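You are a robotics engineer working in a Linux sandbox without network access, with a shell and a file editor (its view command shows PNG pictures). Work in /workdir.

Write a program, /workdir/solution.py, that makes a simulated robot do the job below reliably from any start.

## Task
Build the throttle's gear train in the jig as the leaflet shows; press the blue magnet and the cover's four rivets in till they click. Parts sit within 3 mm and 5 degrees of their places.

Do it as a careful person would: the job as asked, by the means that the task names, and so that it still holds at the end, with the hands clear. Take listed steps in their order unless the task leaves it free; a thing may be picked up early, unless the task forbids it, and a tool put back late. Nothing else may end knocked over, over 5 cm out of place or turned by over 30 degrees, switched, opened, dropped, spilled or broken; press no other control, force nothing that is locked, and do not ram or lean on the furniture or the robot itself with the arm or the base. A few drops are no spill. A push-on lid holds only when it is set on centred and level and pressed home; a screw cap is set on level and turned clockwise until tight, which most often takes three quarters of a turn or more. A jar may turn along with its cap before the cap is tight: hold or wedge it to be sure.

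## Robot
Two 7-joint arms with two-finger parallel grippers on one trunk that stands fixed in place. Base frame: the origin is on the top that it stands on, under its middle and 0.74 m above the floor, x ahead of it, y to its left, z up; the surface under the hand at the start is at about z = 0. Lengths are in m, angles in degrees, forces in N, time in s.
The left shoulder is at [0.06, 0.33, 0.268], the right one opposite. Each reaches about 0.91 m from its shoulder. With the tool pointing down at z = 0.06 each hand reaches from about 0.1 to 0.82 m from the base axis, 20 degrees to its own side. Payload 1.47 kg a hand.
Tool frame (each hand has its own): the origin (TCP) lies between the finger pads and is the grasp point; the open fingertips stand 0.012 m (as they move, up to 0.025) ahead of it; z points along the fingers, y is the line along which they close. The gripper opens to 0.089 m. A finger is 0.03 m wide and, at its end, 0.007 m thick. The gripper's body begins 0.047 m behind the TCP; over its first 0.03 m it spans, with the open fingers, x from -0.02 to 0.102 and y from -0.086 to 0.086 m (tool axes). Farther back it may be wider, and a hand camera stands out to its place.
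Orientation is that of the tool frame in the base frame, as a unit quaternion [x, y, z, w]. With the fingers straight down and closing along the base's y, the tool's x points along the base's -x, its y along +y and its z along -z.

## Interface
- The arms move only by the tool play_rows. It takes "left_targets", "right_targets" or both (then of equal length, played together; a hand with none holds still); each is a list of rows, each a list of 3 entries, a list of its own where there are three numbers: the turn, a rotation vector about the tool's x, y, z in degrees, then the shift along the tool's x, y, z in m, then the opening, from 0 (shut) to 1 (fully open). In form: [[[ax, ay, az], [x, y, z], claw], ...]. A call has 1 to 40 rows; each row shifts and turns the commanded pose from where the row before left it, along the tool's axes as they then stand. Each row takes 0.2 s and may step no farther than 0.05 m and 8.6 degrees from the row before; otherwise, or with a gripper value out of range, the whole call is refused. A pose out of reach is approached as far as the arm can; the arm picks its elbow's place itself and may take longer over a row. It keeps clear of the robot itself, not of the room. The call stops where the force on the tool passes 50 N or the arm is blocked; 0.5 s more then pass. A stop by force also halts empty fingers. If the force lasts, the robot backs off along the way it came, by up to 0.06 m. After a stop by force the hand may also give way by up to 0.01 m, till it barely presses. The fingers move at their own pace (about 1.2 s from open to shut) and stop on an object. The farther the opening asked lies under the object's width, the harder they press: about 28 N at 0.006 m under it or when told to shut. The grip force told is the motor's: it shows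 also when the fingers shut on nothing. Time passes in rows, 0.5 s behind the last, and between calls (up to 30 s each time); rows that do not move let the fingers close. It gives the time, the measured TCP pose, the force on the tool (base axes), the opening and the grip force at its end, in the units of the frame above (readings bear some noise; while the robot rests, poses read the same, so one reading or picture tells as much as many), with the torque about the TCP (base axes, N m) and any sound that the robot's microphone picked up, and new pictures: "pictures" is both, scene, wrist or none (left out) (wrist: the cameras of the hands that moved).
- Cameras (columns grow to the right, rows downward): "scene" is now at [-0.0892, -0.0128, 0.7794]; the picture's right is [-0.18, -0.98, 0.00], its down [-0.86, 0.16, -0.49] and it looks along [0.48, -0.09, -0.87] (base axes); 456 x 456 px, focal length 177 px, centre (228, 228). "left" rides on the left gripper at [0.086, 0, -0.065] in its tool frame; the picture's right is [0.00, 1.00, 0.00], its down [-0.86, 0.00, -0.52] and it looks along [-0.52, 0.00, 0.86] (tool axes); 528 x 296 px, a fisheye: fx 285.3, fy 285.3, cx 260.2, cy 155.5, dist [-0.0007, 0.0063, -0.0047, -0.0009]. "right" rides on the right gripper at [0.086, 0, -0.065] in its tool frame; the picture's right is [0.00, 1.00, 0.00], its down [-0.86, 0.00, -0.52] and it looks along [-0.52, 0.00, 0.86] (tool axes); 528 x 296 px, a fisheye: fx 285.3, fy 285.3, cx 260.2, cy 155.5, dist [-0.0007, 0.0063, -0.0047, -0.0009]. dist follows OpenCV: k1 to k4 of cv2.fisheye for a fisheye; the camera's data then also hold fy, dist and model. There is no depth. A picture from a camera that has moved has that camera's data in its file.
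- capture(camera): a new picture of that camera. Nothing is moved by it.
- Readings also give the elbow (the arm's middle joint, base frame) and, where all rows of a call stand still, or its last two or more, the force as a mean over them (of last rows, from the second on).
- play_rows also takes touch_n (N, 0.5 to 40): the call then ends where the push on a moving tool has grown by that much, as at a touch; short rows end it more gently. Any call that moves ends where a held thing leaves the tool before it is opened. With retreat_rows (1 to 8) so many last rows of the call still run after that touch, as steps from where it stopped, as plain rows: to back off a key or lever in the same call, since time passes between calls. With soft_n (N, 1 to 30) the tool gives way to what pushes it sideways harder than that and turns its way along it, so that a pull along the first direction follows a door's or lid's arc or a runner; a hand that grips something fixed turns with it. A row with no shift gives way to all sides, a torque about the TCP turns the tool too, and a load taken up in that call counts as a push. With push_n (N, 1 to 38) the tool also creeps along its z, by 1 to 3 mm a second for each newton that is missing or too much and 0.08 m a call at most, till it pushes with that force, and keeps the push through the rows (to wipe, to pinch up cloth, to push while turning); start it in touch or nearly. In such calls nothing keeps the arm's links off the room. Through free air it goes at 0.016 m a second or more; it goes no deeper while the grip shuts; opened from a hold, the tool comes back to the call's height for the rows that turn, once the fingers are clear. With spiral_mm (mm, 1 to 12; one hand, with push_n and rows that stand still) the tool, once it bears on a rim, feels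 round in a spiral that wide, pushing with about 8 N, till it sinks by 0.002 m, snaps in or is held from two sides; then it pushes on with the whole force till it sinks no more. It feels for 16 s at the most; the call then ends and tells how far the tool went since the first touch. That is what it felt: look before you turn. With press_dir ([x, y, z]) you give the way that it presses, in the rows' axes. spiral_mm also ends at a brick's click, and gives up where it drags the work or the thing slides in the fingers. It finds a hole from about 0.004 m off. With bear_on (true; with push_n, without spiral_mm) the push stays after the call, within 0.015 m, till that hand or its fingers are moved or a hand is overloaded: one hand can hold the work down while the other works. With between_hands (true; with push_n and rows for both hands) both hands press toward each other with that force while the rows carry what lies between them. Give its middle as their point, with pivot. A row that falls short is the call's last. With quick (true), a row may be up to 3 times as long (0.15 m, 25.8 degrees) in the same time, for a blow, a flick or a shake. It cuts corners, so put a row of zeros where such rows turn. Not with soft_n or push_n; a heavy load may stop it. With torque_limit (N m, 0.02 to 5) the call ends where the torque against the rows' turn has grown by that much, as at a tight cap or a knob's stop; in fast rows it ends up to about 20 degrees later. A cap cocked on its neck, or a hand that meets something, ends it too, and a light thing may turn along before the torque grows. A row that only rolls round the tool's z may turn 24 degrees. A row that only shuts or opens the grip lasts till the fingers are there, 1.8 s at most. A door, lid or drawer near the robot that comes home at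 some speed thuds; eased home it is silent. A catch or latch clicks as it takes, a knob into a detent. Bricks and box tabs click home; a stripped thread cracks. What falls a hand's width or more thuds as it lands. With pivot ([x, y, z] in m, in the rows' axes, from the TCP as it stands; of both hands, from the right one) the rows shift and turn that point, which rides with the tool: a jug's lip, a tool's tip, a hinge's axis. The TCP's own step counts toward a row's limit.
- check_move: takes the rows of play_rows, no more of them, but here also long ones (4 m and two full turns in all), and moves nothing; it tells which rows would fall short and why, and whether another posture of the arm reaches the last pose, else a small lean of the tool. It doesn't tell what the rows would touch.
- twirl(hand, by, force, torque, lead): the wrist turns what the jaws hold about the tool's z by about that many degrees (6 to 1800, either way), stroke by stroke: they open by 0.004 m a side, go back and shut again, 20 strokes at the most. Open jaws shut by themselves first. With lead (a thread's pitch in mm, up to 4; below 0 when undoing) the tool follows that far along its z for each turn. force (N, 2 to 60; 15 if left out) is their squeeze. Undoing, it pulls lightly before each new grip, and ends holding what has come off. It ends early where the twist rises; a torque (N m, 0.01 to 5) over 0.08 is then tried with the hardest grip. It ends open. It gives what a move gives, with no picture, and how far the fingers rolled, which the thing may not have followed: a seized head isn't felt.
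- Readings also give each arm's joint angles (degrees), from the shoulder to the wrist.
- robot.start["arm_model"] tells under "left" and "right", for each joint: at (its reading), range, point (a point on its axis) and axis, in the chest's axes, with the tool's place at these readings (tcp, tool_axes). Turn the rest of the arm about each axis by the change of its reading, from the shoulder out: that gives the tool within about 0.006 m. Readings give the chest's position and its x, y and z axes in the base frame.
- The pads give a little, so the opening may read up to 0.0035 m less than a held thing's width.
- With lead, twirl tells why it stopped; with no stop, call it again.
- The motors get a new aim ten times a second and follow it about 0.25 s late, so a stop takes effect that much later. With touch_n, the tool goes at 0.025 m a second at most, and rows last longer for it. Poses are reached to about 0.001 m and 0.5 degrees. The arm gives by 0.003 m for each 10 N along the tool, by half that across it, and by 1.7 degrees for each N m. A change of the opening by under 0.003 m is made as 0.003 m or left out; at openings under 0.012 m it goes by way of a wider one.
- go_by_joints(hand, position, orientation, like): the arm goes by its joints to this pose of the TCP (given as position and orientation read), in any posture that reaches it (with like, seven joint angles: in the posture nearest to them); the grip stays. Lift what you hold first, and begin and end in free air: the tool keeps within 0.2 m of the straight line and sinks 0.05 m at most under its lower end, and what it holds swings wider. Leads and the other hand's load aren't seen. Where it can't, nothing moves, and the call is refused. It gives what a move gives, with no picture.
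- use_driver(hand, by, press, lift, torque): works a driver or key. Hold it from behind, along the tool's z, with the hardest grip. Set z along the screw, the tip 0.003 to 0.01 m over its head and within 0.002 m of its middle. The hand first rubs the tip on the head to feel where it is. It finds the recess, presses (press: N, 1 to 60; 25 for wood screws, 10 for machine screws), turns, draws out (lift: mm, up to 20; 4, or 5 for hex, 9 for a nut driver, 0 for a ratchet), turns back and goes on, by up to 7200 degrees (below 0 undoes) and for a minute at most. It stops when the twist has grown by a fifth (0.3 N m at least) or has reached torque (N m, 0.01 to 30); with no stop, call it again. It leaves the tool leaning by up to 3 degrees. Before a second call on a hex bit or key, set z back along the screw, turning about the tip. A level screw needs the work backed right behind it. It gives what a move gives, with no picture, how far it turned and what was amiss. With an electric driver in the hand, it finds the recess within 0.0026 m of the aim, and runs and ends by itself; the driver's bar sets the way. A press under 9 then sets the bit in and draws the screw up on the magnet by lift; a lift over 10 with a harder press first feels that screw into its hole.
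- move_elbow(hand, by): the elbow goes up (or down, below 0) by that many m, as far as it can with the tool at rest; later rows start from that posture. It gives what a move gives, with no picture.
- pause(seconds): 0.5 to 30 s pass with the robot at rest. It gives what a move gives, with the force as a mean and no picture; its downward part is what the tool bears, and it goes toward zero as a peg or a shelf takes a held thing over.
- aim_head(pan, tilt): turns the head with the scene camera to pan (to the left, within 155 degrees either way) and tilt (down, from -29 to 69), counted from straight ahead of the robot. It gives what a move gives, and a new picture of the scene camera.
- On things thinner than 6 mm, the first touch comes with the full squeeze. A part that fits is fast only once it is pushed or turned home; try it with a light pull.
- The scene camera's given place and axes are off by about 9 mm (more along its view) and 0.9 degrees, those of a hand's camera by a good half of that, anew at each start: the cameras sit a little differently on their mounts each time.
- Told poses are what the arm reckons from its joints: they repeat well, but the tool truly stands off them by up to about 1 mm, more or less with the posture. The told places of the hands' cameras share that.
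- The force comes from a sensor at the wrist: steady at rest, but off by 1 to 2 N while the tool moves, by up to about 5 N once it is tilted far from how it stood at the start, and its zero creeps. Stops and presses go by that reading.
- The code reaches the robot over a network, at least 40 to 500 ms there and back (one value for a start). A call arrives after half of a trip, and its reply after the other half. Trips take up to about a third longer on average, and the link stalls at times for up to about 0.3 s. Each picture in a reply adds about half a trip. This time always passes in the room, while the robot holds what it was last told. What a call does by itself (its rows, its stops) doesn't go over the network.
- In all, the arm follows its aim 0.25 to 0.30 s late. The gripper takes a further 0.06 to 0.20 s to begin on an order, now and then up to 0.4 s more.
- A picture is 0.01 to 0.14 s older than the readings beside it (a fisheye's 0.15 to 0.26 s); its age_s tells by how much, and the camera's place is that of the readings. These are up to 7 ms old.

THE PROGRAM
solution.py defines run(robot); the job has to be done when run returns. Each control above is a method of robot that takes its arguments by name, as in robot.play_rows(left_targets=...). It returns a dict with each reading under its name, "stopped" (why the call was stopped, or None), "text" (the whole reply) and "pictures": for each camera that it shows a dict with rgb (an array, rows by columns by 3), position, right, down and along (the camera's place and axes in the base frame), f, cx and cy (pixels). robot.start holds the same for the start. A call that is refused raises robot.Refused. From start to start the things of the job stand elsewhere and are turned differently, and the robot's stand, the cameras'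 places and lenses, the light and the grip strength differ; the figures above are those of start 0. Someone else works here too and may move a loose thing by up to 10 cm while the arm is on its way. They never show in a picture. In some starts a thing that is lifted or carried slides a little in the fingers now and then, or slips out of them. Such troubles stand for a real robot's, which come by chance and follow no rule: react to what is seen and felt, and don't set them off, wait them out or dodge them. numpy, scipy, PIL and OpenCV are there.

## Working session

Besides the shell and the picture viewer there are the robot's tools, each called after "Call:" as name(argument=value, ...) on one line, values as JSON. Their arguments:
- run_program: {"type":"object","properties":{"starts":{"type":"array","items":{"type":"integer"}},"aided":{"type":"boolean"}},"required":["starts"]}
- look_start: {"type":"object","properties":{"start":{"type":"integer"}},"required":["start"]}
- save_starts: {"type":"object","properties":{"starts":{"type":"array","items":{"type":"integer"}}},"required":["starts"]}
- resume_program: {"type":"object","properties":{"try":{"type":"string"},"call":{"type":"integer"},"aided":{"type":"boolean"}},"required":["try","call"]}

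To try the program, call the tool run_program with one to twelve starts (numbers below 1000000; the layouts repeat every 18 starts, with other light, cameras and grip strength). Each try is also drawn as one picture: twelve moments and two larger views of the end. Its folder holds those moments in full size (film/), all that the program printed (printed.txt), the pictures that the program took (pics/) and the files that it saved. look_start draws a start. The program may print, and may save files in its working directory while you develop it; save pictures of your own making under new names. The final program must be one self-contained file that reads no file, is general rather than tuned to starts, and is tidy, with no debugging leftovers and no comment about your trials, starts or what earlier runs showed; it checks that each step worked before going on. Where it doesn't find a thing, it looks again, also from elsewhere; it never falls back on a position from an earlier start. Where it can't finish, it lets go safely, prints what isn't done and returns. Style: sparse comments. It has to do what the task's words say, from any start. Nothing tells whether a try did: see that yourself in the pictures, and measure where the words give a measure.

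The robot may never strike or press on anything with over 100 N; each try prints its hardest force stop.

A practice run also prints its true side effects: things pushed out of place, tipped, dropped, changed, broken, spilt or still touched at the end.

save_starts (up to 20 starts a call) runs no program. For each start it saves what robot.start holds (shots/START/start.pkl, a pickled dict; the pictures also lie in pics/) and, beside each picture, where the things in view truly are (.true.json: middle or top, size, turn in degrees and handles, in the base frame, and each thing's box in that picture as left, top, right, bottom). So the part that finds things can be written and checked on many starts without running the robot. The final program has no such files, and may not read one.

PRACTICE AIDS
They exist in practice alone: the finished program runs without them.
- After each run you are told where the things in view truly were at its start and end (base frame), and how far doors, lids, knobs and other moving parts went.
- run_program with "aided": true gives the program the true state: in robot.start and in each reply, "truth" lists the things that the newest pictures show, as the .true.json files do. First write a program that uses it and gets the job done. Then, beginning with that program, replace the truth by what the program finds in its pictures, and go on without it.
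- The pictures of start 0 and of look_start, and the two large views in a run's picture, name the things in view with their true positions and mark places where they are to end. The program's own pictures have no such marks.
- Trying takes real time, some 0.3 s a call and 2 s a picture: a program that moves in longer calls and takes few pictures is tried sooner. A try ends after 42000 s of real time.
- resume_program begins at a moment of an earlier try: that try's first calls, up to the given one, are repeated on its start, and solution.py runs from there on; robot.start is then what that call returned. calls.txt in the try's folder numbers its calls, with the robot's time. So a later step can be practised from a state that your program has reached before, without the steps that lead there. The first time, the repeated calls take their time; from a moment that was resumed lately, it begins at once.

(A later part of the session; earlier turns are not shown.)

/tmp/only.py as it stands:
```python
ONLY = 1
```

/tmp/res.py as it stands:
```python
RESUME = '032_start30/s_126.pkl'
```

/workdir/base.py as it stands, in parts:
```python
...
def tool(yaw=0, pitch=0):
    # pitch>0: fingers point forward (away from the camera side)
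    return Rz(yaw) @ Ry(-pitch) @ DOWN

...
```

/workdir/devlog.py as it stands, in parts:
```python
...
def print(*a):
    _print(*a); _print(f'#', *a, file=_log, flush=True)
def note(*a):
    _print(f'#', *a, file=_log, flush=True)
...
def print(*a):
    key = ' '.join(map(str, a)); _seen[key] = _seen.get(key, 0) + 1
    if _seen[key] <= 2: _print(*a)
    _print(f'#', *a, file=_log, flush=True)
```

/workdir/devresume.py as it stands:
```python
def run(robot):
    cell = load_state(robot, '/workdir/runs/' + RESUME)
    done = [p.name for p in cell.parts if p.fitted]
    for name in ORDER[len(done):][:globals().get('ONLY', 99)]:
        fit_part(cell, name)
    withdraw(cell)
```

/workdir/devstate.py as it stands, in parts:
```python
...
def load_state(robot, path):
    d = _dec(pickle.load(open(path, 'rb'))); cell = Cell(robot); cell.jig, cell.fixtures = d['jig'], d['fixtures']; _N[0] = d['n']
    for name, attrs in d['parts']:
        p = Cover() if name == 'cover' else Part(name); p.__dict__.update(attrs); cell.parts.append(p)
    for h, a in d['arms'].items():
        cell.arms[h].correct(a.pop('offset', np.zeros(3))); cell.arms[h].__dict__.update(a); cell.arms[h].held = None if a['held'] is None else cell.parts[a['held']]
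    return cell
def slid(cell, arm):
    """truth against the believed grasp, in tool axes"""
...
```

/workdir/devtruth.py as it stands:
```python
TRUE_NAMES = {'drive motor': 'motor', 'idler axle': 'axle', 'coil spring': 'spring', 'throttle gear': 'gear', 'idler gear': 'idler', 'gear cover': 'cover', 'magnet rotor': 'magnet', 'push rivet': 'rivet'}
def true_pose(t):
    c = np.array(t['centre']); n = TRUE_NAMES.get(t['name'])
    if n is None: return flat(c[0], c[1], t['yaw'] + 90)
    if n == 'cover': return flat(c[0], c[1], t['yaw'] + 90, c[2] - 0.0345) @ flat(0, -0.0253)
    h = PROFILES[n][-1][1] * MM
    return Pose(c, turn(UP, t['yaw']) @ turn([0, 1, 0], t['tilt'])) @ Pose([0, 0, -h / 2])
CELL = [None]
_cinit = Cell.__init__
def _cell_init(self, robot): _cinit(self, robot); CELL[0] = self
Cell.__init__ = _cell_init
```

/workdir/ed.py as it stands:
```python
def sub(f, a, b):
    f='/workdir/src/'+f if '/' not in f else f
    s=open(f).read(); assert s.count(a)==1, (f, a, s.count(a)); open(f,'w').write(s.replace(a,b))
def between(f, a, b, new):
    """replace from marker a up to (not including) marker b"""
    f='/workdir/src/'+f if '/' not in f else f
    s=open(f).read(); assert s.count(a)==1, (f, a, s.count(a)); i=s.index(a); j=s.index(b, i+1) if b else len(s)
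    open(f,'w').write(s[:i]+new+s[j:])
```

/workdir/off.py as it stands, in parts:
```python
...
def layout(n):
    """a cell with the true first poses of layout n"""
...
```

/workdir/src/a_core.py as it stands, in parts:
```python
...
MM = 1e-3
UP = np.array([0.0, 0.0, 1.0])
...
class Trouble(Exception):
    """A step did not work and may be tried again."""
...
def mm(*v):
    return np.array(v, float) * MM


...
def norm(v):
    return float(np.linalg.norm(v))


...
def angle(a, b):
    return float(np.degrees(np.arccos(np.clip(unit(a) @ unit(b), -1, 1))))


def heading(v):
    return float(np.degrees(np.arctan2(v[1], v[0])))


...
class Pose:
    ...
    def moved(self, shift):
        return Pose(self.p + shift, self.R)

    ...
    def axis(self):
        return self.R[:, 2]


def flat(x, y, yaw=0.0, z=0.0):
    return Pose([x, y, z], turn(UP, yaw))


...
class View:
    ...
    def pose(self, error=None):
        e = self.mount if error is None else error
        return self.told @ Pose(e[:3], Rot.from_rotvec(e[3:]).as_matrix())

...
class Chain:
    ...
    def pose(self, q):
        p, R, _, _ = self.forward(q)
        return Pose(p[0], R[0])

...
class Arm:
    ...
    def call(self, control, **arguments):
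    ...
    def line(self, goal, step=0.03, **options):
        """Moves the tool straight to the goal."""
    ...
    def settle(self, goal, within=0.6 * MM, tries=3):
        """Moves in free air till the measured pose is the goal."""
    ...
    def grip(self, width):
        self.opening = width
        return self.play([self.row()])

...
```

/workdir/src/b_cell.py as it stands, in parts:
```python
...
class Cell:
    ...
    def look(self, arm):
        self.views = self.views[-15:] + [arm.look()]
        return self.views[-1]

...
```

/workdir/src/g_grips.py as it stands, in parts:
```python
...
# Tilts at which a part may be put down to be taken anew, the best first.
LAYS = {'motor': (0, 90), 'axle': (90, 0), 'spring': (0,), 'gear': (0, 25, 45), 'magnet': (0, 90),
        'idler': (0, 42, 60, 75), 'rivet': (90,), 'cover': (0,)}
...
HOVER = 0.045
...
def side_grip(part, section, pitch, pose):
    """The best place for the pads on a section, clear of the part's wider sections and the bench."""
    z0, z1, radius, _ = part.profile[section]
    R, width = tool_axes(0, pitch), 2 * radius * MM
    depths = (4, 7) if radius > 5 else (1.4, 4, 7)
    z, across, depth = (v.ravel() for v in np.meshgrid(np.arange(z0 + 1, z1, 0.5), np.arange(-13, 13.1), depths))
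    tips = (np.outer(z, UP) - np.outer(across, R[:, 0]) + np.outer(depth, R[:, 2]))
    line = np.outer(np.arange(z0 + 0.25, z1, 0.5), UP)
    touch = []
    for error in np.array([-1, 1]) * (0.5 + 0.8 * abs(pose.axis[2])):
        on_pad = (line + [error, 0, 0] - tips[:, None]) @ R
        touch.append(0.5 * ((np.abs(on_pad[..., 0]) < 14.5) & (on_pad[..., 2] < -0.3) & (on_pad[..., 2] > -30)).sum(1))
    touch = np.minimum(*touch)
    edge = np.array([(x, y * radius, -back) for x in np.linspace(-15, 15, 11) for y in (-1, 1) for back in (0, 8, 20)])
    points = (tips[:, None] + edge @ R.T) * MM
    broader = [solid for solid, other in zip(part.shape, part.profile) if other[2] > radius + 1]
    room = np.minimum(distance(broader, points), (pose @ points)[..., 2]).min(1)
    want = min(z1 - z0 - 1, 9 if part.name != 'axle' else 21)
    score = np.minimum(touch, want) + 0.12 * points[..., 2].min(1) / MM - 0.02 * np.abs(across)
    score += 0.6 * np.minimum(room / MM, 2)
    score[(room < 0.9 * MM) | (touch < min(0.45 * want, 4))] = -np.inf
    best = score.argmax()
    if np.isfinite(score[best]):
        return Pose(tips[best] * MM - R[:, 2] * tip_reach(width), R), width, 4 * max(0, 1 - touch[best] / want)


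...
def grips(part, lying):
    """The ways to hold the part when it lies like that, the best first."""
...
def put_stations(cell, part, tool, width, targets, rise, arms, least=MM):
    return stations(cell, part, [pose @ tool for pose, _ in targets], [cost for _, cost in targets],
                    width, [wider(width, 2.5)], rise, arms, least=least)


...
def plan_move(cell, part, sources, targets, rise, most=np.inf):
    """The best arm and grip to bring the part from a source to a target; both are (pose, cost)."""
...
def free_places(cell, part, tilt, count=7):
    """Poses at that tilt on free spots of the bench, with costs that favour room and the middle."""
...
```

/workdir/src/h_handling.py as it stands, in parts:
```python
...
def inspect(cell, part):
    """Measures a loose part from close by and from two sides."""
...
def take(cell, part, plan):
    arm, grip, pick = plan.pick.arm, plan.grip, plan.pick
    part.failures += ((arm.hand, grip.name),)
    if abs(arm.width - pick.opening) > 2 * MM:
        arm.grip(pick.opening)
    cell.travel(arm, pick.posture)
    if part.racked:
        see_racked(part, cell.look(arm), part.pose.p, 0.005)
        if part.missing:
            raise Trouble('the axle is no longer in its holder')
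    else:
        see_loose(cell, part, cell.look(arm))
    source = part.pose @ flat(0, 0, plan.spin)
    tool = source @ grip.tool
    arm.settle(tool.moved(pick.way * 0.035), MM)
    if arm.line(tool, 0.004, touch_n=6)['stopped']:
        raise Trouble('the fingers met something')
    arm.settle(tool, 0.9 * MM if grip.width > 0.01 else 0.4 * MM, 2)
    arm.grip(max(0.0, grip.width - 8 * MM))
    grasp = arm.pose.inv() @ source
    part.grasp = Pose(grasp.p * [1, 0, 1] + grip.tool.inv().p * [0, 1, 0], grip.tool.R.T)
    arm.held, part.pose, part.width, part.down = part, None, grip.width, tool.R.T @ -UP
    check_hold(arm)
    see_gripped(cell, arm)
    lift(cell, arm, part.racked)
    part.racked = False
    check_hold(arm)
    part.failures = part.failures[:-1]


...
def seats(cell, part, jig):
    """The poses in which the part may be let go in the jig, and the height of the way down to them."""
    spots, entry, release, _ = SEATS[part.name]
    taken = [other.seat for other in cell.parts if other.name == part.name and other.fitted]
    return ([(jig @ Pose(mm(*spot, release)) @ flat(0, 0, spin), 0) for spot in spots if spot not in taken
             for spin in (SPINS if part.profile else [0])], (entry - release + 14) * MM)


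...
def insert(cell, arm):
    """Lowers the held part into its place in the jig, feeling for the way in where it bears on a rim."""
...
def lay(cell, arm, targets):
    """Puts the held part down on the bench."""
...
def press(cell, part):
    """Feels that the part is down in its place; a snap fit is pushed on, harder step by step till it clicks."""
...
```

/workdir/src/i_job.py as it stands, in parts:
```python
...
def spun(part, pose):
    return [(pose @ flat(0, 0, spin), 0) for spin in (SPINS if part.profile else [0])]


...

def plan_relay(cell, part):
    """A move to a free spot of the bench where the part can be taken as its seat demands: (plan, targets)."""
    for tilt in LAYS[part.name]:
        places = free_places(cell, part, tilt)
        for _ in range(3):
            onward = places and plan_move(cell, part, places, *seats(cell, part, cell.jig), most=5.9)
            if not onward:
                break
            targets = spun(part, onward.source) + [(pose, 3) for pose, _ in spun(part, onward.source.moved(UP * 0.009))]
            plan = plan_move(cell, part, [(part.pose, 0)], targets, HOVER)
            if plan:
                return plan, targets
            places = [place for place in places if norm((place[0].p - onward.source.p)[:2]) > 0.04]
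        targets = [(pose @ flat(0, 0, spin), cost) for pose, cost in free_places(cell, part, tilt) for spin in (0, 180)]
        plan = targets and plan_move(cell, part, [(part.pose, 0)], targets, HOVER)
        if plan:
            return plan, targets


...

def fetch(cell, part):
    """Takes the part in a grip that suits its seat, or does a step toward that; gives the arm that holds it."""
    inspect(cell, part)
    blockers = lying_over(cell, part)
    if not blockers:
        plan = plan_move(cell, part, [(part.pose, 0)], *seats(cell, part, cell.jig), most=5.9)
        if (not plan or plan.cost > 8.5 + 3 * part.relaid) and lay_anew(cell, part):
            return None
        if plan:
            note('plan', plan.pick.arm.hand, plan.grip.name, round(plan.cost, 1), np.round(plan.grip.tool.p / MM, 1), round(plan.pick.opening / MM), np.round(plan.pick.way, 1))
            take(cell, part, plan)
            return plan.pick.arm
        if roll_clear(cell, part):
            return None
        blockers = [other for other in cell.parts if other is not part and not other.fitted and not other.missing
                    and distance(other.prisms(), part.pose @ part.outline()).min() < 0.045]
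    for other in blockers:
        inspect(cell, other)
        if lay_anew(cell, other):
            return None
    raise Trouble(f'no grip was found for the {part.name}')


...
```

View /workdir/runs/033_start30/film.png

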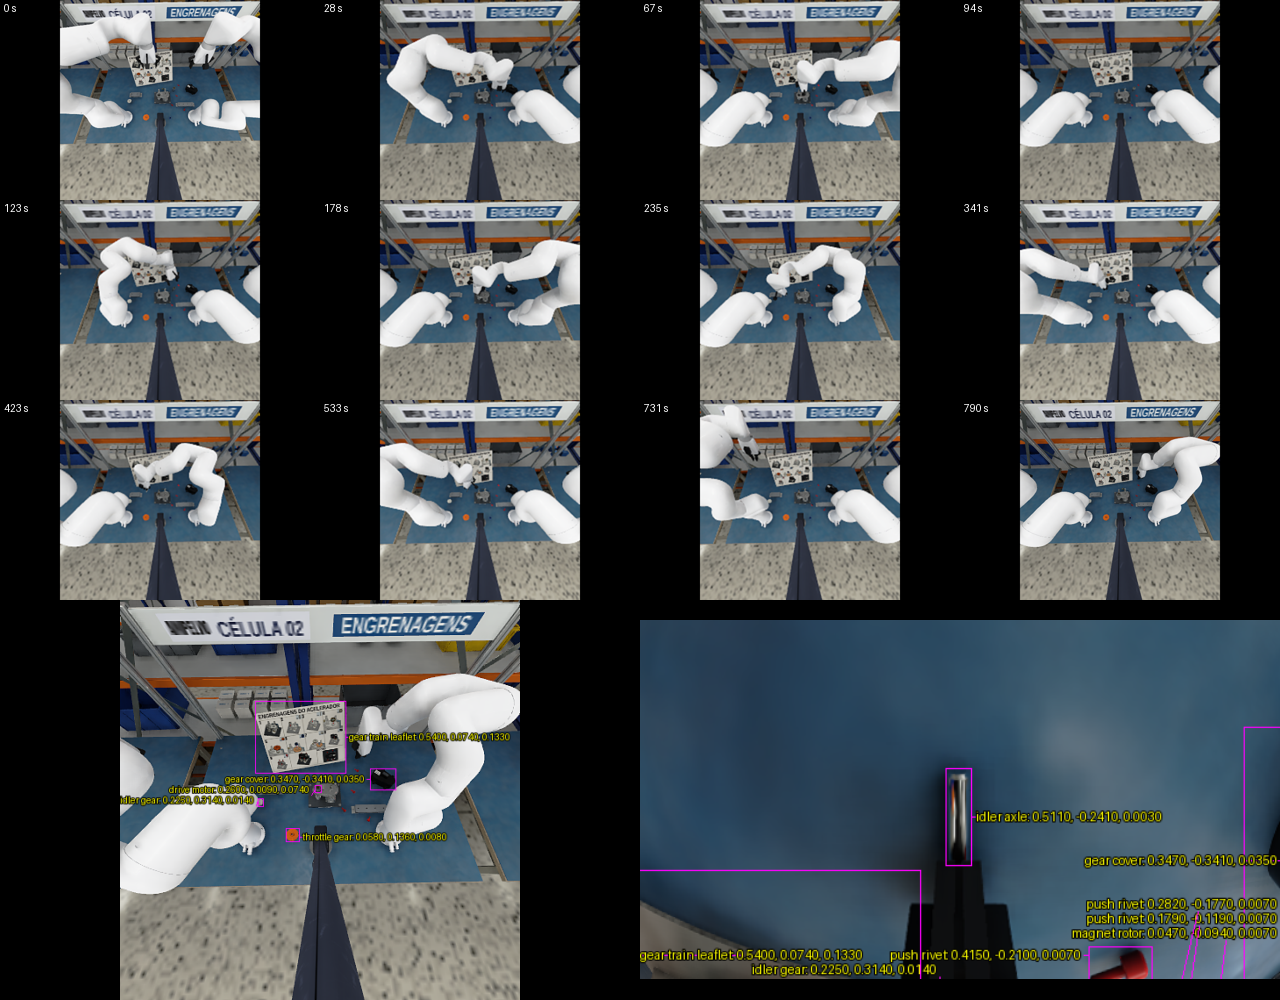

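```bash
cd /workdir && grep -n -E "^#|stopped|thud" runs/033_start30/log.txt | sed -n '25,140p' | cut -c1-230 | grep -v -E "racked|STATE|hover"
```

```text
81:# roll axle left [12. 25.  0.] [ 0.  0. -1.]
85:188 t386.3 c44 r323 l line<roll_clear<fetch<fit_part 11 {'touch_n': 3} p [346.9, 123.5, 29.1] F [-0.3, 0.4, 0.3] w 0.0 g 22.2  stopped in row 10 (left hand): TOUCH
94:# inspect axle 0.95 err [1.4 0.3 0. ] tilt 90/90 yaw 154/64.0
95:# relay axle right (6, 6) 9.3 168 [0.19 0.15 0.  ] 90
107:# axle: the axle is not between the fingers
120:# inspect axle 0.86 err [0.7 0.6 0. ] tilt 90/90 yaw -26/64.0
121:# relay axle left (6, 6) 10.8 168 [0.19 0.15 0.  ] 90
134:# gripped v_226_see_gripped axle 0.99 0.27 [ 2.2  0.  -0. ] TRUE [ 0.9  0.  -0. ] tilt 90/90
136:228 t477.2 c63 r418 l swing_to<follow<travel<carry   p [374.9, 112.4, 71.9] F [-0.4, 0.2, -0.1] w 0.0 g 23.1 J[ 34   0   1 146   0  34   5] stopped (left hand): the held thing left the tool; the commanded pose is now the measu
137:# axle: the arm did not get there
149:# inspect axle 0.94 err [0.6 0.3 0. ] tilt 90/90 yaw 153/63.0
150:# relay axle left (6, 6) 10.6 168 [0.19 0.15 0.  ] 90
158:# axle: the axle is not between the fingers
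171:# inspect axle 0.94 err [ 1.3 -0.   0. ] tilt 90/90 yaw -27/62.0
172:# relay axle right (6, 6) 11.2 168 [0.19 0.15 0.  ] 90
182:262 t548.9 c80 r494 r grip<take<lay_anew<fetch 1  p [373.6, 125.4, 29.1] F [0.1, -0.1, 1.0] w 0.0 g 23.2  stopped in row 1 (right hand): the held thing left the tool; the commanded pose is now the measured one
183:# axle: the axle is not between the fingers
196:# inspect axle 0.91 err [1.  0.1 0. ] tilt 90/90 yaw 153/-118.0
197:# relay axle right (6, 5) 11.9 168 [0.19 0.15 0.  ] 90
206:# gripped v_279_see_gripped axle 0.92 0.37 [-2.4  0.   0.6] TRUE [ 2.8  0.2 -0.8] tilt 90/90
210:# held v_282_lay axle 0.86 0.36 [-0.5  0.  -1.7] 0.5 TRUE [ 2.5 -0.1 -0.3] tilt 90/90
212:284 t592.1 c90 r542 r line<lay<lay_anew<fetch 9 {'touch_n': 4} p [390.4, -104.7, 29.1] F [-0.3, -0.2, 0.9] w 5.5 g 26.9  stopped in row 9 (right hand): TOUCH
220:# inspect axle 0.92 err [ 0.3 -0.3  0. ] tilt 90/90 yaw -91/179.0
221:# relay axle right (6, 5) 11.3 168 [0.19 0.15 0.  ] 90
231:# gripped v_298_see_gripped axle 0.94 0.45 [-2.7 -0.   0.7] TRUE [ 2.4 -0.3 -0.6] tilt 90/90
235:# held v_301_lay axle 0.83 0.22 [-0.6  0.  -2.4] 0.5 TRUE [ 2.5  0.4 -0.1] tilt 90/90
237:303 t630.7 c99 r584 r line<lay<lay_anew<fetch 9 {'touch_n': 4} p [398.4, -132.5, 30.1] F [-0.2, 0.0, 0.6] w 4.9 g 26.7  stopped in row 9 (right hand): TOUCH
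245:# inspect axle 0.94 err [-0.6  0.6  0. ] tilt 90/90 yaw -59/31.0
246:# relay axle right (6, 5) 11.2 168 [0.19 0.15 0.  ] 90
257:# gripped v_318_see_gripped axle 0.89 0.53 [-1.7 -0.   0.4] TRUE [ 3.4  0.5 -0.9] tilt 90/90
261:# held v_321_lay axle 0.9 0.22 [-0.6  0.  -2.1] 0.5 TRUE [ 3.3  0.5 -0.9] tilt 90/90
271:# inspect axle 0.94 err [-0.2  1.   0. ] tilt 90/90 yaw 122/32.0
272:# relay axle right (6, 5) 11.3 168 [0.19 0.15 0.  ] 90
281:337 t696.4 c117 r653 r grip<take<lay_anew<fetch 1  p [384.7, -107.7, 29.9] F [-0.2, -0.3, 1.0] w 0.0 g 22.5  stopped in row 1 (right hand): the force on the tool passed its limit at 50 N (the readings are from after the stop);
282:# axle: the axle is not between the fingers
295:# inspect axle 0.94 err [-0.6  1.3  0. ] tilt 90/90 yaw 122/32.0
296:# relay axle left (6, 5) 12.2 168 [0.19 0.15 0.  ] 90
309:# gripped v_358_see_gripped axle 0.89 0.38 [-0.4 -0.  -0.1] TRUE [0.1 0.2 0. ] tilt 90/90
314:# held v_362_lay axle 0.86 0.39 [ 0.1  0.  -0.2] 0.91 TRUE [ 0.2  0.3 -0.2] tilt 90/90
324:# inspect axle 0.96 err [ 1.  -0.5  0.6] tilt 90/90 yaw 117/27.0
325:# relay axle right (6, 6) 12.2 168 [0.19 0.15 0.  ] 90
337:# axle: the axle is not between the fingers
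```

```bash
cd /workdir && python3 - <<'E'
from ed import *
sub('g_grips.py',"want = min(z1 - z0 - 1, 9 if part.name != 'axle' else 21)","want = min(z1 - z0 - 1, 21 if part.name == 'axle' and abs(pose.axis[2]) > 0.9 else 9)")
E
cat > t37.py <<'E'
from off import *
import time
for n in map(int, sys.argv[1:]):
    cell=layout(n)
    m=cell.part('motor'); m.pose=cell.jig@Pose(mm(0,62,42)); m.fitted=True
    part=cell.part('axle'); part.racked=False
    places=free_places(cell,part,90)
    part.pose=places[0][0]
    out=[]
    for g in grips(part,part.pose)[:6:2]:
        targets,rise=seats(cell,part,cell.jig)
        st=put_stations(cell,part,g.tool,g.width,targets,rise,cell.arms.values())
        out.append(f'{g.name} {g.cost:.1f} {np.round(g.tool.p/MM,1)} '+' '.join(f'{s.arm.hand[0]}:{s.cost:.1f}@{heading(cell.jig.R.T@-s.tool.axis):.0f}' for s in st))
    p=plan_move(cell,part,places,*seats(cell,part,cell.jig),most=5.9)
    print(n,' | '.join(out), p and round(p.cost,1))
E
(python3 t37.py 0 1 2 3 4 5 & python3 t37.py 7 8 9 10 11 12 &  python3 t37.py 13 14 15 16 17; wait) 2>&1 | sort -n
```

```text
0 (6, 6) 4.4 [23.4  0.  51.5] r:6.8@-45 l:6.9@60 | (6, 5) 5.8 [26.  0. 38.] r:2.3@-45 l:4.0@-150 | (6, 7) 6.8 [26.  0. 50.]  9.8
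1 (6, 6) 4.4 [23.4  0.  51.5] r:6.5@-45 l:6.6@45 | (6, 5) 5.8 [26.  0. 38.] r:2.7@-30 l:5.1@-165 | (6, 7) 6.8 [26.  0. 50.]  9.5
2 (6, 6) 4.4 [23.4  0.  51.5] l:6.8@45 r:7.2@-45 | (6, 5) 5.8 [26.  0. 38.] r:2.3@-30 l:2.9@-30 | (6, 7) 6.8 [26.  0. 50.]  9.7
3 (6, 6) 4.4 [23.4  0.  51.5] l:7.2@60 r:7.4@-45 | (6, 5) 5.8 [26.  0. 38.] r:2.5@-45 l:3.3@-30 | (6, 7) 6.8 [26.  0. 50.]  9.6
4 (6, 6) 4.4 [23.4  0.  51.5] l:6.7@60 r:7.4@-45 | (6, 5) 5.8 [26.  0. 38.] r:2.2@-45 l:3.6@-150 | (6, 7) 6.8 [26.  0. 50.]  9.5
5 (6, 6) 4.4 [23.4  0.  51.5] r:6.9@90 l:8.0@60 | (6, 5) 5.8 [26.  0. 38.] r:2.4@-45 l:3.9@-150 | (6, 7) 6.8 [26.  0. 50.]  10.3
7 (6, 6) 4.4 [23.4  0.  51.5] l:7.6@45 r:7.6@-45 | (6, 5) 5.8 [26.  0. 38.] r:2.7@-30 l:2.9@-45 | (6, 7) 6.8 [26.  0. 50.]  9.8
8 (6, 6) 4.4 [23.4  0.  51.5] r:7.3@-45 l:7.7@60 | (6, 5) 5.8 [26.  0. 38.] r:2.4@-30 l:3.2@-30 | (6, 7) 6.8 [26.  0. 50.]  9.7
9 (6, 6) 4.4 [23.4  0.  51.5] r:6.2@-45 l:6.3@45 | (6, 5) 5.8 [26.  0. 38.] r:1.7@-30 l:4.1@-150 | (6, 7) 6.8 [26.  0. 50.]  9.7
10 (6, 6) 4.4 [23.4  0.  51.5] r:7.8@45 l:10.6@45 | (6, 5) 5.8 [26.  0. 38.] r:2.3@-45 | (6, 7) 6.8 [26.  0. 50.]  9.6
11 (6, 6) 4.4 [23.4  0.  51.5] l:6.8@45 r:7.8@-45 | (6, 5) 5.8 [26.  0. 38.] r:2.6@-30 l:3.5@-30 | (6, 7) 6.8 [26.  0. 50.]  9.7
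12 (6, 6) 4.4 [23.4  0.  51.5] r:7.0@-45 l:8.7@60 | (6, 5) 5.8 [26.  0. 38.] r:1.6@-30 l:2.6@-30 | (6, 7) 6.8 [26.  0. 50.]  9.0
13 (6, 6) 4.4 [23.4  0.  51.5] r:6.2@-45 l:6.8@60 | (6, 5) 5.8 [26.  0. 38.] r:1.7@-30 l:3.4@-150 | (6, 7) 6.8 [26.  0. 50.]  9.6
14 (6, 6) 4.4 [23.4  0.  51.5] l:6.1@45 r:7.0@60 | (6, 5) 5.8 [26.  0. 38.] r:2.4@-45 | (6, 7) 6.8 [26.  0. 50.]  9.2
15 (6, 6) 4.4 [23.4  0.  51.5] l:6.6@60 r:7.0@-45 | (6, 5) 5.8 [26.  0. 38.] r:2.1@-45 l:3.6@-45 | (6, 7) 6.8 [26.  0. 50.]  9.9
16 (6, 6) 4.4 [23.4  0.  51.5] l:6.2@45 r:6.5@-45 | (6, 5) 5.8 [26.  0. 38.] r:1.7@-30 l:3.4@-150 | (6, 7) 6.8 [26.  0. 50.]  9.6
17 (6, 6) 4.4 [23.4  0.  51.5] l:7.5@60 r:8.2@-45 | (6, 5) 5.8 [26.  0. 38.] r:2.7@-45 l:3.5@-45 | (6, 7) 6.8 [26.  0. 50.]  9.9
```

```bash
cd /workdir && python3 - <<'E'
from ed import *
sub('h_handling.py',"""    if arm.line(tool, 0.004, touch_n=6)['stopped']:
        raise Trouble('the fingers met something')
    arm.settle(tool, 0.9 * MM if grip.width > 0.01 else 0.4 * MM, 2)
""","""    thin = grip.width < 0.01
    low = thin and (source @ part.middle)[2] < 0.01
    tool = tool.moved(UP * 0.002 * low)
    if arm.line(tool, 0.004, touch_n=6)['stopped']:
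        raise Trouble('the fingers met something')
    arm.settle(tool, 0.4 * MM if thin else 0.9 * MM, 2)
    if low:  # so thin a part is only held with the fingertips right down on the bench
        arm.line(arm.aim.moved(-UP * 0.007), 0.001, touch_n=3)
""")
between('i_job.py','def plan_relay','def fetch','''def plan_relay(cell, part, bar):
    """A move to a free spot of the bench from where the part is easier to fit than the bar: (plan, targets)."""
    for tilt in LAYS[part.name]:
        places = free_places(cell, part, tilt)
        for _ in range(3):
            onward = places and plan_move(cell, part, places, *seats(cell, part, cell.jig), most=5.9)
            if not onward or onward.cost > bar:
                break
            targets = spun(part, onward.source) + [(pose, 3) for pose, _ in spun(part, onward.source.moved(UP * 0.009))]
            plan = plan_move(cell, part, [(part.pose, 0)], targets, HOVER)
            if plan:
                return plan, targets
            places = [place for place in places if norm((place[0].p - onward.source.p)[:2]) > 0.04]
        targets = [(pose @ flat(0, 0, spin), cost) for pose, cost in free_places(cell, part, tilt) for spin in (0, 180)]
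        plan = np.isinf(bar) and targets and plan_move(cell, part, [(part.pose, 0)], targets, HOVER)
        if plan:
            return plan, targets


def lay_anew(cell, part, bar=np.inf):
    found = plan_relay(cell, part, bar)
    if found:
        plan, targets = found
        note('relay', part.name, plan.pick.arm.hand, plan.grip.name, round(plan.cost, 1), len(targets), np.round(targets[0][0].p, 2), round(angle(targets[0][0].axis, UP)))
        take(cell, part, plan)
        lay(cell, plan.pick.arm, targets)
        part.relaid += 1
    return bool(found)


''')
sub('i_job.py',"""        if (not plan or plan.cost > 8.5 + 3 * part.relaid) and lay_anew(cell, part):
""","""        cost = plan.cost if plan else np.inf
        if cost > 8.5 + 3 * part.relaid and lay_anew(cell, part, cost - 2.5):
""")
E
./build.sh devlog.py devtruth.py devstate.py /tmp/res.py /tmp/only.py devresume.py
```

```text
(no output)
```

Call:
resume_program(try="032_start30", call=126, aided=true)

```text
start 30: the program crashed; ended at 662 s after 158 calls; force stops 0; side effects: none; picture: runs/034_start30/film.png
truly, at the start (base frame, m): drive motor middle [0.35, -0.152, 0.032], turned 138.0 degrees; idler axle middle [0.3, 0.295, 0.029], turned -90.0 degrees; coil spring middle [0.358, -0.036, 0.006], turned 168.0 degrees; throttle gear middle [0.058, 0.136, 0.008], turned -122.0 degrees; idler gear middle [0.225, 0.314, 0.014], turned 103.0 degrees; gear cover middle [0.347, -0.341, 0.035], turned 51.0 degrees; magnet rotor middle [0.047, -0.094, 0.007], turned -140.0 degrees; push rivet middle [0.179, -0.119, 0.007], turned 42.0 degrees; push rivet middle [0.128, -0.242, 0.007], turned -30.0 degrees; push rivet middle [0.282, -0.177, 0.007], turned 47.0 degrees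; push rivet middle [0.415, -0.21, 0.007], turned 53.0 degrees; gear train leaflet middle [0.54, 0.074, 0.133], turned -79.0 degrees
truly, at the end (base frame, m): drive motor middle [0.26, 0.009, 0.074], turned -141.0 degrees; idler axle middle [0.359, -0.028, 0.013], turned -150.0 degrees; coil spring middle [0.358, -0.037, 0.006], turned 168.0 degrees; throttle gear middle [0.058, 0.136, 0.008], turned -122.0 degrees; idler gear middle [0.225, 0.314, 0.014], turned 103.0 degrees; gear cover middle [0.347, -0.341, 0.035], turned 51.0 degrees; magnet rotor middle [0.047, -0.094, 0.007], turned -140.0 degrees; push rivet middle [0.179, -0.119, 0.007], turned 42.0 degrees; push rivet middle [0.128, -0.242, 0.007], turned -30.0 degrees; push rivet middle [0.282, -0.177, 0.007], turned 47.0 degrees; push rivet middle [0.415, -0.21, 0.007], turned 53.0 degrees
axle: the arm did not get there
axle: the axle could not be measured
looking: no free way for the arm
looking: no free way for the arm
axle: no place to look from
axle: no place to look from
Traceback (most recent call last):
  File "solution.py", line 2251, in run
    fit_part(cell, name)
    ~~~~~~~~^^^^^^^^^^^^
  File "solution.py", line 2111, in fit_part
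    raise Trouble(f'the {name} could not be fitted')
<run_path>.Trouble: the axle could not be fitted
```

```bash
cd /workdir && cut -c1-230 runs/034_start30/log.txt | grep -v "look<look" | head -60; grep "^#" runs/034_start30/log.txt | tail -40 | cut -c1-150
```

```text
# STATE 126 axle
127 t258.1 c1 r2 l swing_to<follow<travel<look_at   p [270.4, 138.1, 82.3] F [-0.1, 0.1, 0.1] w 0.0 g 22.3 J[ 46 -22   2 167 -18  35  92] 
129 t262.5 c1 r5 l swing_to<follow<travel<look_at   p [282.2, 130.7, 82.6] F [-0.2, 0.1, -0.1] w 0.0 g 23.1 J[ 48 -13  -3 157 -10  43 -36] 
# inspect axle 0.96 err [1.3 0.9 0. ] tilt 90/90 yaw 131/-139.0
# relay axle right (6, 5) 12.9 48 [0.36 0.12 0.  ] 0
131 t272.9 c10 r19 r grip<take<lay_anew<fetch 1  p [194.8, -564.0, 347.5] F [0.0, -0.1, 0.1] w 18.0 g 0.1  
132 t275.2 c10 r20 l swing_to<follow<park<travel   p [371.4, 386.5, 213.6] F [0.0, 0.0, -0.3] w 0.0 g 22.7 J[ -6 -27  -2 144  -5  66 -18] 
133 t277.4 c10 r21 l swing_to<follow<park<travel   p [194.7, 563.2, 347.0] F [-0.1, 0.3, 0.0] w 0.0 g 23.1 J[-58 -40  -1 132  -1  89   1] 
134 t279.6 c10 r22 r swing_to<follow<travel<take   p [480.8, -341.6, 240.7] F [-0.1, -0.2, 0.2] w 18.0 g 0.2 J[-14  -2  24 117 -22  77 -16] 
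135 t282.4 c10 r23 r swing_to<follow<travel<take   p [273.7, 157.0, 74.3] F [0.0, -0.1, 0.1] w 18.0 g 0.1 J[ 35  36  43 103 -41  65 -34] 
# hover axle 0.91 1.0 [ 0.81 -1.83  0.  ] err [ 2.1 -0.9  0. ] tilt 90/90 yaw 131/-139.0 True
137 t284.6 c10 r25 r line<settle<take<lay_anew 1  p [274.9, 155.0, 63.8] F [0.1, -0.1, 0.1] w 18.0 g 0.1  
138 t287.4 c10 r27 r line<take<lay_anew<fetch 9 {'touch_n': 6} p [275.1, 155.3, 31.5] F [-0.2, -0.1, 0.2] w 18.0 g 0.0  
139 t288.4 c10 r27 r line<settle<take<lay_anew 1  p [274.8, 155.3, 31.8] F [-0.1, -0.1, 0.2] w 18.0 g 0.0  
140 t289.4 c10 r28 r line<settle<take<lay_anew 1  p [273.9, 155.4, 30.6] F [0.1, -0.1, 0.3] w 18.0 g 0.2  
141 t291.3 c10 r29 r line<take<lay_anew<fetch 7 {'touch_n': 3} p [273.9, 155.3, 27.5] F [-0.1, -0.2, 0.8] w 18.0 g 0.0  stopped in row 5 (right hand): TOUCH
142 t293.0 c10 r29 r grip<take<lay_anew<fetch 1  p [273.8, 155.3, 27.4] F [0.0, 0.0, 0.3] w 5.5 g 27.7  
# gripped v_143_see_gripped axle 0.87 0.28 [-3.6 -0.   1. ] TRUE [ 2.7  0.  -0.7] tilt 90/90
144 t296.1 c10 r32 r line<lift<take<lay_anew 9 {'touch_n': 10} p [273.7, 155.5, 72.4] F [0.0, 0.0, 0.2] w 5.5 g 27.1  
145 t299.3 c11 r36 r swing_to<follow<travel<carry   p [222.5, 74.3, 91.2] F [-0.1, -0.1, -0.1] w 5.5 g 27.2 J[ 34  22  21 118  26  66 -86] 
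146 t301.7 c11 r37 r swing_to<follow<travel<carry   p [367.0, 96.7, 223.2] F [-0.1, -0.5, -0.1] w 5.5 g 26.9 J[  29    7    3  132   93   67 -138] 
147 t303.1 c11 r39 r swing_to<follow<travel<carry   p [366.9, 96.7, 82.8] F [0.1, -0.7, 0.0] w 5.5 g 26.9 J[  30   29    1  128   99   69 -156] 
# held v_148_lay axle 0.84 0.34 [ 0.5 -0.   1.7] 0.49 TRUE [ 3.6 -0.4 -0. ] tilt 180/0
149 t304.9 c11 r41 r line<settle<lay<lay_anew 2  p [366.8, 96.4, 53.5] F [-0.1, -0.5, 0.3] w 4.9 g 0.8  
150 t305.7 c11 r41 r line<lay<lay_anew<fetch 9 {'touch_n': 4} p [366.1, 96.3, 52.3] F [-0.1, -0.5, 0.0] w 0.0 g 22.1  stopped in row 1 (right hand): the held thing left the tool; the commanded pose is now the measured one
151 t307.1 c11 r42 r grip<let_go<lay<lay_anew 1  p [366.2, 96.4, 52.3] F [-0.1, -0.5, 0.1] w 12.8 g 0.0  
152 t309.8 c11 r43 r line<lift<lay<lay_anew 9 {'touch_n': 10} p [366.0, 95.8, 97.7] F [0.1, -0.3, -0.2] w 12.8 g 0.0  
# STATE 152 axle
153 t311.5 c12 r45 r swing_to<follow<travel<look_at   p [366.2, 96.1, 122.2] F [-0.3, -0.3, 0.2] w 12.8 g 0.0 J[  30   22    2  130   98   68 -152] 
154 t313.8 c12 r46 r swing_to<follow<travel<look_at   p [394.5, 99.9, 107.7] F [0.2, 0.1, 0.2] w 12.8 g 0.2 J[  43   30   -2   99   33   66 -126] 
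156 t320.1 c13 r51 r swing_to<follow<travel<look_at   p [386.2, 104.3, 202.1] F [0.0, 0.0, 0.1] w 12.8 g 0.0 J[45 19  0 98 21 70 67] 
157 t321.4 c13 r52 r swing_to<follow<travel<look_at   p [386.8, 105.1, 112.3] F [0.0, -0.2, 0.0] w 12.8 g 0.0 J[ 44  26   2 103  23  59  62] 
# inspect axle 0.83 err [-1.   0.7  0. ] tilt 90/90 yaw -26/62.0
159 t324.9 c15 r56 r swing_to<follow<travel<look_at   p [386.8, 104.8, 201.9] F [0.0, 0.0, -0.1] w 12.8 g 0.1 J[44 19  1 97 21 70 67] 
160 t329.7 c15 r58 r swing_to<follow<travel<look_at   p [367.6, 116.7, 73.4] F [0.0, -0.2, 0.0] w 12.8 g 0.1 J[  42   31    4  103   33   59 -126] 
162 t336.3 c16 r63 r swing_to<follow<travel<look_at   p [359.4, 122.1, 168.2] F [0.1, -0.2, 0.0] w 12.8 g 0.0 J[ 50  20  -1 102  24  64  67] 
163 t337.5 c16 r64 r swing_to<follow<travel<look_at   p [360.0, 121.4, 77.6] F [0.1, -0.1, -0.3] w 12.8 g 0.1 J[ 49  28   0 107  26  53  62] 
# inspect axle 0.88 err [-1.1  0.8  0. ] tilt 90/90 yaw -28/62.0
# plan right (6, 5) 8.6 [-26.   0.  38.] 18 [0. 0. 1.]
165 t341.0 c18 r68 r grip<take<fetch<fit_part 1  p [360.1, 121.7, 77.9] F [0.1, -0.2, 0.1] w 18.0 g 0.1  
166 t343.7 c19 r70 r swing_to<follow<travel<take   p [360.5, 121.4, 131.6] F [0.1, -0.2, 0.1] w 18.0 g 0.0 J[ 49  23   0 104  24  60  65] 
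167 t348.1 c19 r72 r swing_to<follow<travel<take   p [346.2, 130.3, 73.8] F [0.0, -0.1, 0.2] w 18.0 g 0.1 J[  49   27    4  108   17   49 -111] 
# hover axle 0.96 1.0 [ 1.38 -0.25  0.  ] err [0.3 0.5 0. ] tilt 90/90 yaw -28/62.0 True
169 t349.6 c19 r74 r line<settle<take<fetch 1  p [347.8, 129.7, 64.1] F [0.1, -0.3, 0.2] w 18.0 g 0.1  
170 t352.4 c19 r75 r line<take<fetch<fit_part 9 {'touch_n': 6} p [346.9, 130.0, 30.9] F [0.1, -0.2, 0.2] w 18.0 g 0.1  
171 t353.5 c19 r76 r line<settle<take<fetch 1  p [348.2, 129.9, 31.4] F [-0.1, -0.2, 0.1] w 18.0 g 0.0  
172 t354.5 c19 r76 r line<settle<take<fetch 1  p [346.9, 129.0, 30.9] F [0.1, -0.1, 0.0] w 18.0 g 0.1  
173 t356.4 c19 r77 r line<take<fetch<fit_part 7 {'touch_n': 3} p [347.1, 129.3, 27.4] F [-0.2, -0.4, 0.7] w 18.0 g 0.1  stopped in row 6 (right hand): TOUCH
174 t357.9 c19 r78 r grip<take<fetch<fit_part 1  p [347.0, 129.3, 27.3] F [0.0, -0.2, 0.2] w 6.1 g 27.2  
# gripped v_175_see_gripped axle 0.85 0.42 [-1.5 -0.  -0.4] TRUE [ 0.  -0.   0.1] tilt 90/90
176 t361.1 c19 r81 r line<lift<take<fetch 9 {'touch_n': 10} p [347.1, 128.8, 71.9] F [0.1, -0.1, -0.3] w 6.1 g 26.6  
177 t365.1 c20 r85 r swing_to<follow<travel<carry   p [336.0, 66.6, 131.2] F [0.6, 0.2, 1.3] w 0.0 g 23.2 J[ 58  14  -2 115  -5  58 -30] stopped (right hand): the held thing left the tool; the commanded pose is now the measured on
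# OTHER POSTURE [ 20.   4.  -0. 113.  55. 116.  49.] [ 58.  14.  -2. 115.  -5.  58. -30.]
# axle: the arm did not get there
178 t366.5 c20 r86 r grip<recover<fit_part<run 1  p [334.7, 65.7, 129.2] F [0.1, 0.0, 0.3] w 11.9 g 0.0  
# STATE 178 axle
179 t368.9 c20 r87 r swing_to<follow<travel<look_at   p [300.3, 296.3, 100.0] F [-0.1, -0.1, 0.2] w 11.9 g 0.1 J[ 43  57  46  66 -39  72 -33] 
# racked 0.62 -1.64 err [-58.8 321.9  16. ] tilt 0/62 yaw 0/-150.0
181 t372.2 c21 r90 r swing_to<follow<travel<look_at   p [355.9, 36.1, 279.6] F [0.1, -0.2, 0.2] w 11.9 g 0.0 J[ 32  -6   5 120  35  66 -97] 
183 t376.0 c22 r93 r swing_to<follow<travel<look_at   p [237.3, 70.3, 138.8] F [0.1, -0.2, 0.2] w 11.9 g 0.1 J[ 45   1  22 131  -6  49 -78] 
# STATE 268 axle
# looking: no free way for the arm
# looking: no free way for the arm
# looking: no free way for the arm
# axle: no place to look from
# STATE 270 axle
# looking: no free way for the arm
# looking: no free way for the arm
# looking: no free way for the arm
# axle: no place to look from
# STATE 272 axle
# looking: no free way for the arm
# looking: no free way for the arm
# looking: no free way for the arm
# axle: no place to look from
# STATE 274 axle
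# looking: no free way for the arm
# looking: no free way for the arm
# looking: no free way for the arm
# axle: no place to look from
# STATE 276 axle
# looking: no free way for the arm
# looking: no free way for the arm
# looking: no free way for the arm
# axle: no place to look from
# STATE 278 axle
# looking: no free way for the arm
# looking: no free way for the arm
# looking: no free way for the arm
# axle: no place to look from
# STATE 280 axle
# looking: no free way for the arm
# looking: no free way for the arm
# looking: no free way for the arm
# axle: no place to look from
# STATE 282 axle
# looking: no free way for the arm
# looking: no free way for the arm
# looking: no free way for the arm
# axle: no place to look from
```

```bash
cd /workdir && python3 - <<'E'
from ed import *
sub('g_grips.py',"'axle': (90, 0), 'spring': (0,), 'gear': (0, 25, 45)","'axle': (90,), 'spring': (0,), 'gear': (0, 25, 45)")
E
grep -v "look<look" runs/034_start30/log.txt | cut -c1-200 | sed -n '60,135p' | grep -v "^# look" | tail -60
cat > /tmp/ex.py <<'E'
def run(robot):
    cell = load_state(robot, '/workdir/runs/' + RESUME)
    part = cell.part('axle')
    inspect(cell, part)
    g = [g for g in grips(part, part.pose) if g.name == (6, 6)]
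    global grips
    _g = grips
    grips = lambda p, l: [g for g in _g(p, l) if g.name == (6, 6)]
    plan = plan_move(cell, part, [(part.pose, 0)], *seats(cell, part, cell.jig))
    note('plan', plan.pick.arm.hand, plan.cost)
    take(cell, part, plan)
    arm = plan.pick.arm
    for k in range(3):
        arm.call('pause', seconds=8); cell.look(arm); note('hold', arm.width, slid(cell, arm))
    insert(cell, arm)
    press(cell, part)
E
sed -i 's/^    g = \[g for.*$//' /tmp/ex.py
./build.sh devlog.py devtruth.py devstate.py /tmp/res.py /tmp/ex.py
```

```text
201 t412.6 c28 r122 r swing_to<follow<travel<look_at   p [302.4, 293.5, 100.0] F [0.0, -0.2, 0.1] w 11.9 g 0.1 J[ 44  56  43  67 -37  71 116] 
# racked 0.52 -2.02 err [-59.8 324.4  16. ] tilt 0/62 yaw 0/-150.0
203 t417.1 c29 r126 r swing_to<follow<park<travel   p [478.5, -36.7, 272.7] F [0.1, 0.0, 0.0] w 11.9 g 0.1 J[ 22  11  22  97 -18  78  58] 
204 t419.4 c29 r127 r swing_to<follow<park<travel   p [359.6, -330.8, 347.2] F [0.2, -0.2, 0.1] w 11.9 g 0.1 J[  0 -34   0 128   0  86   0] 
205 t421.5 c29 r128 r swing_to<follow<park<travel   p [194.2, -563.8, 347.3] F [-0.1, 0.0, 0.3] w 11.9 g 0.1 J[-58 -41  -1 132  -1  89   1] 
206 t423.7 c29 r130 l swing_to<follow<travel<look_at   p [274.2, 294.0, 308.4] F [-0.2, 0.4, 0.1] w 0.0 g 22.5 J[-10 -51   2 144  16  92 -55] 
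207 t425.8 c29 r131 l swing_to<follow<travel<look_at   p [85.8, 127.6, 280.1] F [-0.3, -0.2, 0.0] w 0.0 g 23.3 J[  38  -60    4  155   32   96 -110] 
209 t429.4 c30 r134 l swing_to<follow<park<travel   p [276.3, 294.5, 308.3] F [-0.1, 0.6, 0.1] w 0.0 g 22.7 J[-11 -50   2 143  16  92 -55] 
210 t431.7 c30 r135 l swing_to<follow<park<travel   p [195.0, 564.0, 347.7] F [-0.2, 0.4, -0.2] w 0.0 g 22.9 J[-58 -40  -1 132  -1  89   1] 
211 t435.2 c31 r137 r swing_to<follow<travel<look_at   p [424.0, -234.9, 229.6] F [0.2, -0.1, 0.1] w 11.9 g 0.0 J[-13 -13  22 128  12  72 -59] 
212 t438.2 c31 r138 r swing_to<follow<travel<look_at   p [73.1, 122.9, 128.2] F [0.0, -0.1, 0.2] w 11.9 g 0.0 J[  31   14   46  125   24   55 -118] 
213 t440.2 c31 r139 r swing_to<follow<travel<look_at   p [72.4, 123.7, 72.6] F [-0.1, 0.1, 0.3] w 11.9 g 0.0 J[  34   23   44  127   20   46 -118] 
215 t443.1 c32 r142 r swing_to<follow<park<travel   p [72.3, 123.2, 128.0] F [-0.1, -0.1, -0.1] w 11.9 g 0.1 J[  31   14   47  125   24   54 -118] 
216 t445.4 c32 r144 r swing_to<follow<park<travel   p [424.9, -236.0, 227.5] F [0.2, 0.0, 0.3] w 11.9 g 0.2 J[-14 -13  22 128  12  72 -59] 
217 t447.8 c32 r145 r swing_to<follow<park<travel   p [194.3, -563.9, 347.4] F [0.1, 0.0, 0.2] w 11.9 g 0.0 J[-59 -40  -1 132   0  89   0] 
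218 t449.9 c32 r146 l swing_to<follow<travel<look_at   p [315.2, 237.0, 209.6] F [-0.2, 0.5, -0.4] w 0.0 g 22.4 J[-12 -35  22 148  20  76   9] 
219 t451.9 c32 r147 l swing_to<follow<travel<look_at   p [58.4, 108.5, 77.3] F [-0.1, 0.1, -0.4] w 0.0 g 22.6 J[ 36 -29  44 163  39  62  17] 
# inspect axle 0.48 at [ 30.9 139.2  22.2] tilt 18
221 t454.8 c33 r149 l swing_to<follow<travel<look_at   p [302.6, 294.5, 100.9] F [-0.3, 0.4, 0.0] w 0.0 g 22.6 J[  8 -35   0 170   1  45   8] 
# racked 0.44 -1.67 err [-58.8 322.4  16. ] tilt 0/62 yaw 0/-150.0
223 t458.8 c33 r152 l swing_to<follow<travel<look_at   p [66.2, 143.4, 280.6] F [-0.2, 0.0, -0.2] w 0.0 g 22.9 J[  37  -67    4  158   33  100 -109] 
225 t461.7 c33 r154 l swing_to<follow<travel<look_at   p [60.2, 123.1, 72.8] F [-0.1, 0.0, -0.5] w 0.0 g 23.0 J[  70  -15    1  162   23   60 -156] 
227 t467.1 c36 r160 l swing_to<follow<travel<look_at   p [66.7, 143.2, 280.9] F [-0.2, 0.6, 0.2] w 0.0 g 22.9 J[  37  -67    4  158   33  100 -109] 
228 t469.1 c36 r161 l swing_to<follow<travel<look_at   p [-0.8, 127.9, 217.7] F [-0.4, 0.2, 0.5] w 0.0 g 23.1 J[ 67 -52  42 150  14  87 -60] 
229 t470.3 c36 r161 l swing_to<follow<travel<look_at   p [-0.4, 128.4, 167.1] F [-0.3, 0.3, 0.3] w 0.0 g 22.4 J[ 73 -46  42 156  14  77 -54] 
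230 t471.5 c36 r162 l swing_to<follow<travel<look_at   p [-0.6, 128.1, 132.6] F [-0.4, 0.3, 0.0] w 0.0 g 22.6 J[ 75 -41  43 160  13  69 -50] 
231 t472.8 c36 r162 l swing_to<follow<travel<look_at   p [-1.1, 128.2, 78.1] F [-0.5, 0.2, 0.3] w 0.0 g 22.3 J[ 77 -29  44 164  10  55 -42] 
# inspect axle 0.59 at [ 19.6 137.9 102.3] tilt 41
# axle: the axle could not be measured
# aslant [-45.   0.   0.]
233 t475.0 c37 r164 l line<lift<recover<fit_part 2 {'touch_n': 10} p [-1.1, 128.5, 88.2] F [-0.4, 0.2, 0.4] w 0.0 g 23.0  
234 t478.2 c37 r166 l line<lift<recover<fit_part 12 {'touch_n': 10} p [-45.7, 128.7, 122.8] F [-0.3, 0.2, -0.2] w 0.0 g 22.6  
# STATE 234 axle
235 t481.4 c39 r169 l swing_to<follow<travel<look_at   p [-45.8, 127.6, 148.7] F [-0.4, 0.0, -0.1] w 0.0 g 22.9 J[ 81 -36  44 154  13  72 -41] 
236 t482.7 c39 r170 l swing_to<follow<travel<look_at   p [-1.1, 128.2, 217.8] F [-0.6, 0.0, 0.3] w 0.0 g 22.7 J[ 67 -53  42 150  15  87 -60] 
237 t484.8 c39 r171 l swing_to<follow<travel<look_at   p [66.9, 143.7, 280.0] F [-0.2, 0.1, -0.3] w 0.0 g 22.4 J[  37  -67    4  157   33  101 -109] 
238 t486.2 c39 r171 l swing_to<follow<travel<look_at   p [59.6, 138.2, 172.2] F [-0.2, -0.1, -0.3] w 0.0 g 23.2 J[  58  -47    0  166   26   80 -131] 
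240 t488.9 c40 r174 l swing_to<follow<travel<look_at   p [66.3, 143.6, 280.2] F [-0.4, 0.2, -0.4] w 0.0 g 22.8 J[  37  -67    4  158   33  101 -109] 
241 t492.2 c40 r175 l swing_to<follow<travel<look_at   p [45.5, 122.8, 177.4] F [-0.2, 0.1, -0.2] w 0.0 g 22.4 J[ 25 -57  43 156  40  96  12] 
# inspect axle 0.41 at [  6.5 333.4   3. ] tilt 90
243 t495.4 c40 r178 l swing_to<follow<travel<look_at   p [302.8, 294.9, 100.7] F [-0.2, 0.1, -0.1] w 0.0 g 22.7 J[  8 -35   0 171   0  45   8] 
# racked 0.61 -1.99 err [-58.8 323.2  16. ] tilt 0/62 yaw 0/-150.0
245 t499.8 c41 r181 l swing_to<follow<travel<look_at   p [59.3, 137.9, 280.5] F [-0.2, 0.3, -0.7] w 0.0 g 22.8 J[  55  -51    1  150   26   99 -125] 
247 t503.5 c42 r184 l swing_to<follow<park<travel   p [275.3, 284.1, 305.9] F [-0.1, 0.2, -0.3] w 0.0 g 22.5 J[ -1 -45  -1 141  12  94 -62] 
248 t505.9 c42 r185 l swing_to<follow<park<travel   p [194.7, 564.3, 347.5] F [0.0, 0.2, -0.3] w 0.0 g 23.0 J[-58 -40  -2 132  -1  89   1] 
249 t509.2 c42 r187 r swing_to<follow<travel<look_at   p [431.7, -200.1, 217.4] F [0.1, -0.2, 0.3] w 11.9 g 0.1 J[-10 -16  21 135  22  61 -53] 
250 t512.1 c42 r189 r swing_to<follow<travel<look_at   p [63.6, 125.8, 98.2] F [0.1, 0.0, 0.1] w 11.9 g 0.2 J[  36    8   45  138   46   33 -108] 
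251 t513.2 c42 r189 r swing_to<follow<travel<look_at   p [64.0, 127.0, 73.2] F [0.0, 0.0, 0.3] w 11.9 g 0.1 J[  37   13   45  138   45   28 -110] 
253 t516.7 c43 r193 r swing_to<follow<park<travel   p [64.3, 126.8, 98.0] F [-0.1, 0.0, 0.1] w 11.9 g 0.2 J[  36    8   46  138   46   33 -108] 
254 t519.6 c43 r194 r swing_to<follow<park<travel   p [432.9, -199.2, 215.9] F [0.0, 0.0, 0.1] w 11.9 g 0.1 J[-10 -16  21 135  22  61 -53] 
255 t522.4 c43 r196 r swing_to<follow<park<travel   p [195.3, -563.7, 346.9] F [0.0, 0.0, 0.3] w 11.9 g 0.0 J[-58 -40  -1 132  -1  89   1] 
256 t524.4 c43 r197 l swing_to<follow<travel<look_at   p [299.1, 233.9, 211.1] F [-0.1, 0.3, 0.0] w 0.0 g 22.7 J[-11 -38  22 150  20  78   8] 
257 t526.3 c43 r198 l swing_to<follow<travel<look_at   p [54.8, 131.5, 77.4] F [0.0, 0.2, -0.5] w 0.0 g 22.9 J[ 36 -37  44 167  42  66  14] 
# inspect axle 0.38 at [ 49.2 152.4   3. ] tilt 90
259 t529.3 c44 r200 l swing_to<follow<travel<look_at   p [303.3, 295.4, 100.8] F [-0.2, 0.0, 0.1] w 0.0 g 22.5 J[  8 -35   0 171   0  45   8] 
# racked 0.66 -1.89 err [-58.5 323.7  16. ] tilt 0/62 yaw 0/-150.0
261 t533.8 c44 r203 l swing_to<follow<travel<look_at   p [68.2, 146.3, 280.1] F [-0.3, 0.0, -0.7] w 0.0 g 23.0 J[  52  -51    0  150   24  100 -128] 
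263 t536.6 c45 r206 l swing_to<follow<travel<look_at   p [33.6, 136.3, 73.3] F [0.0, 0.0, -0.4] w 0.0 g 22.7 J[  75  -20    1  166   26   59 -153] 
# axle: no place to look from
# STATE 264 axle
```

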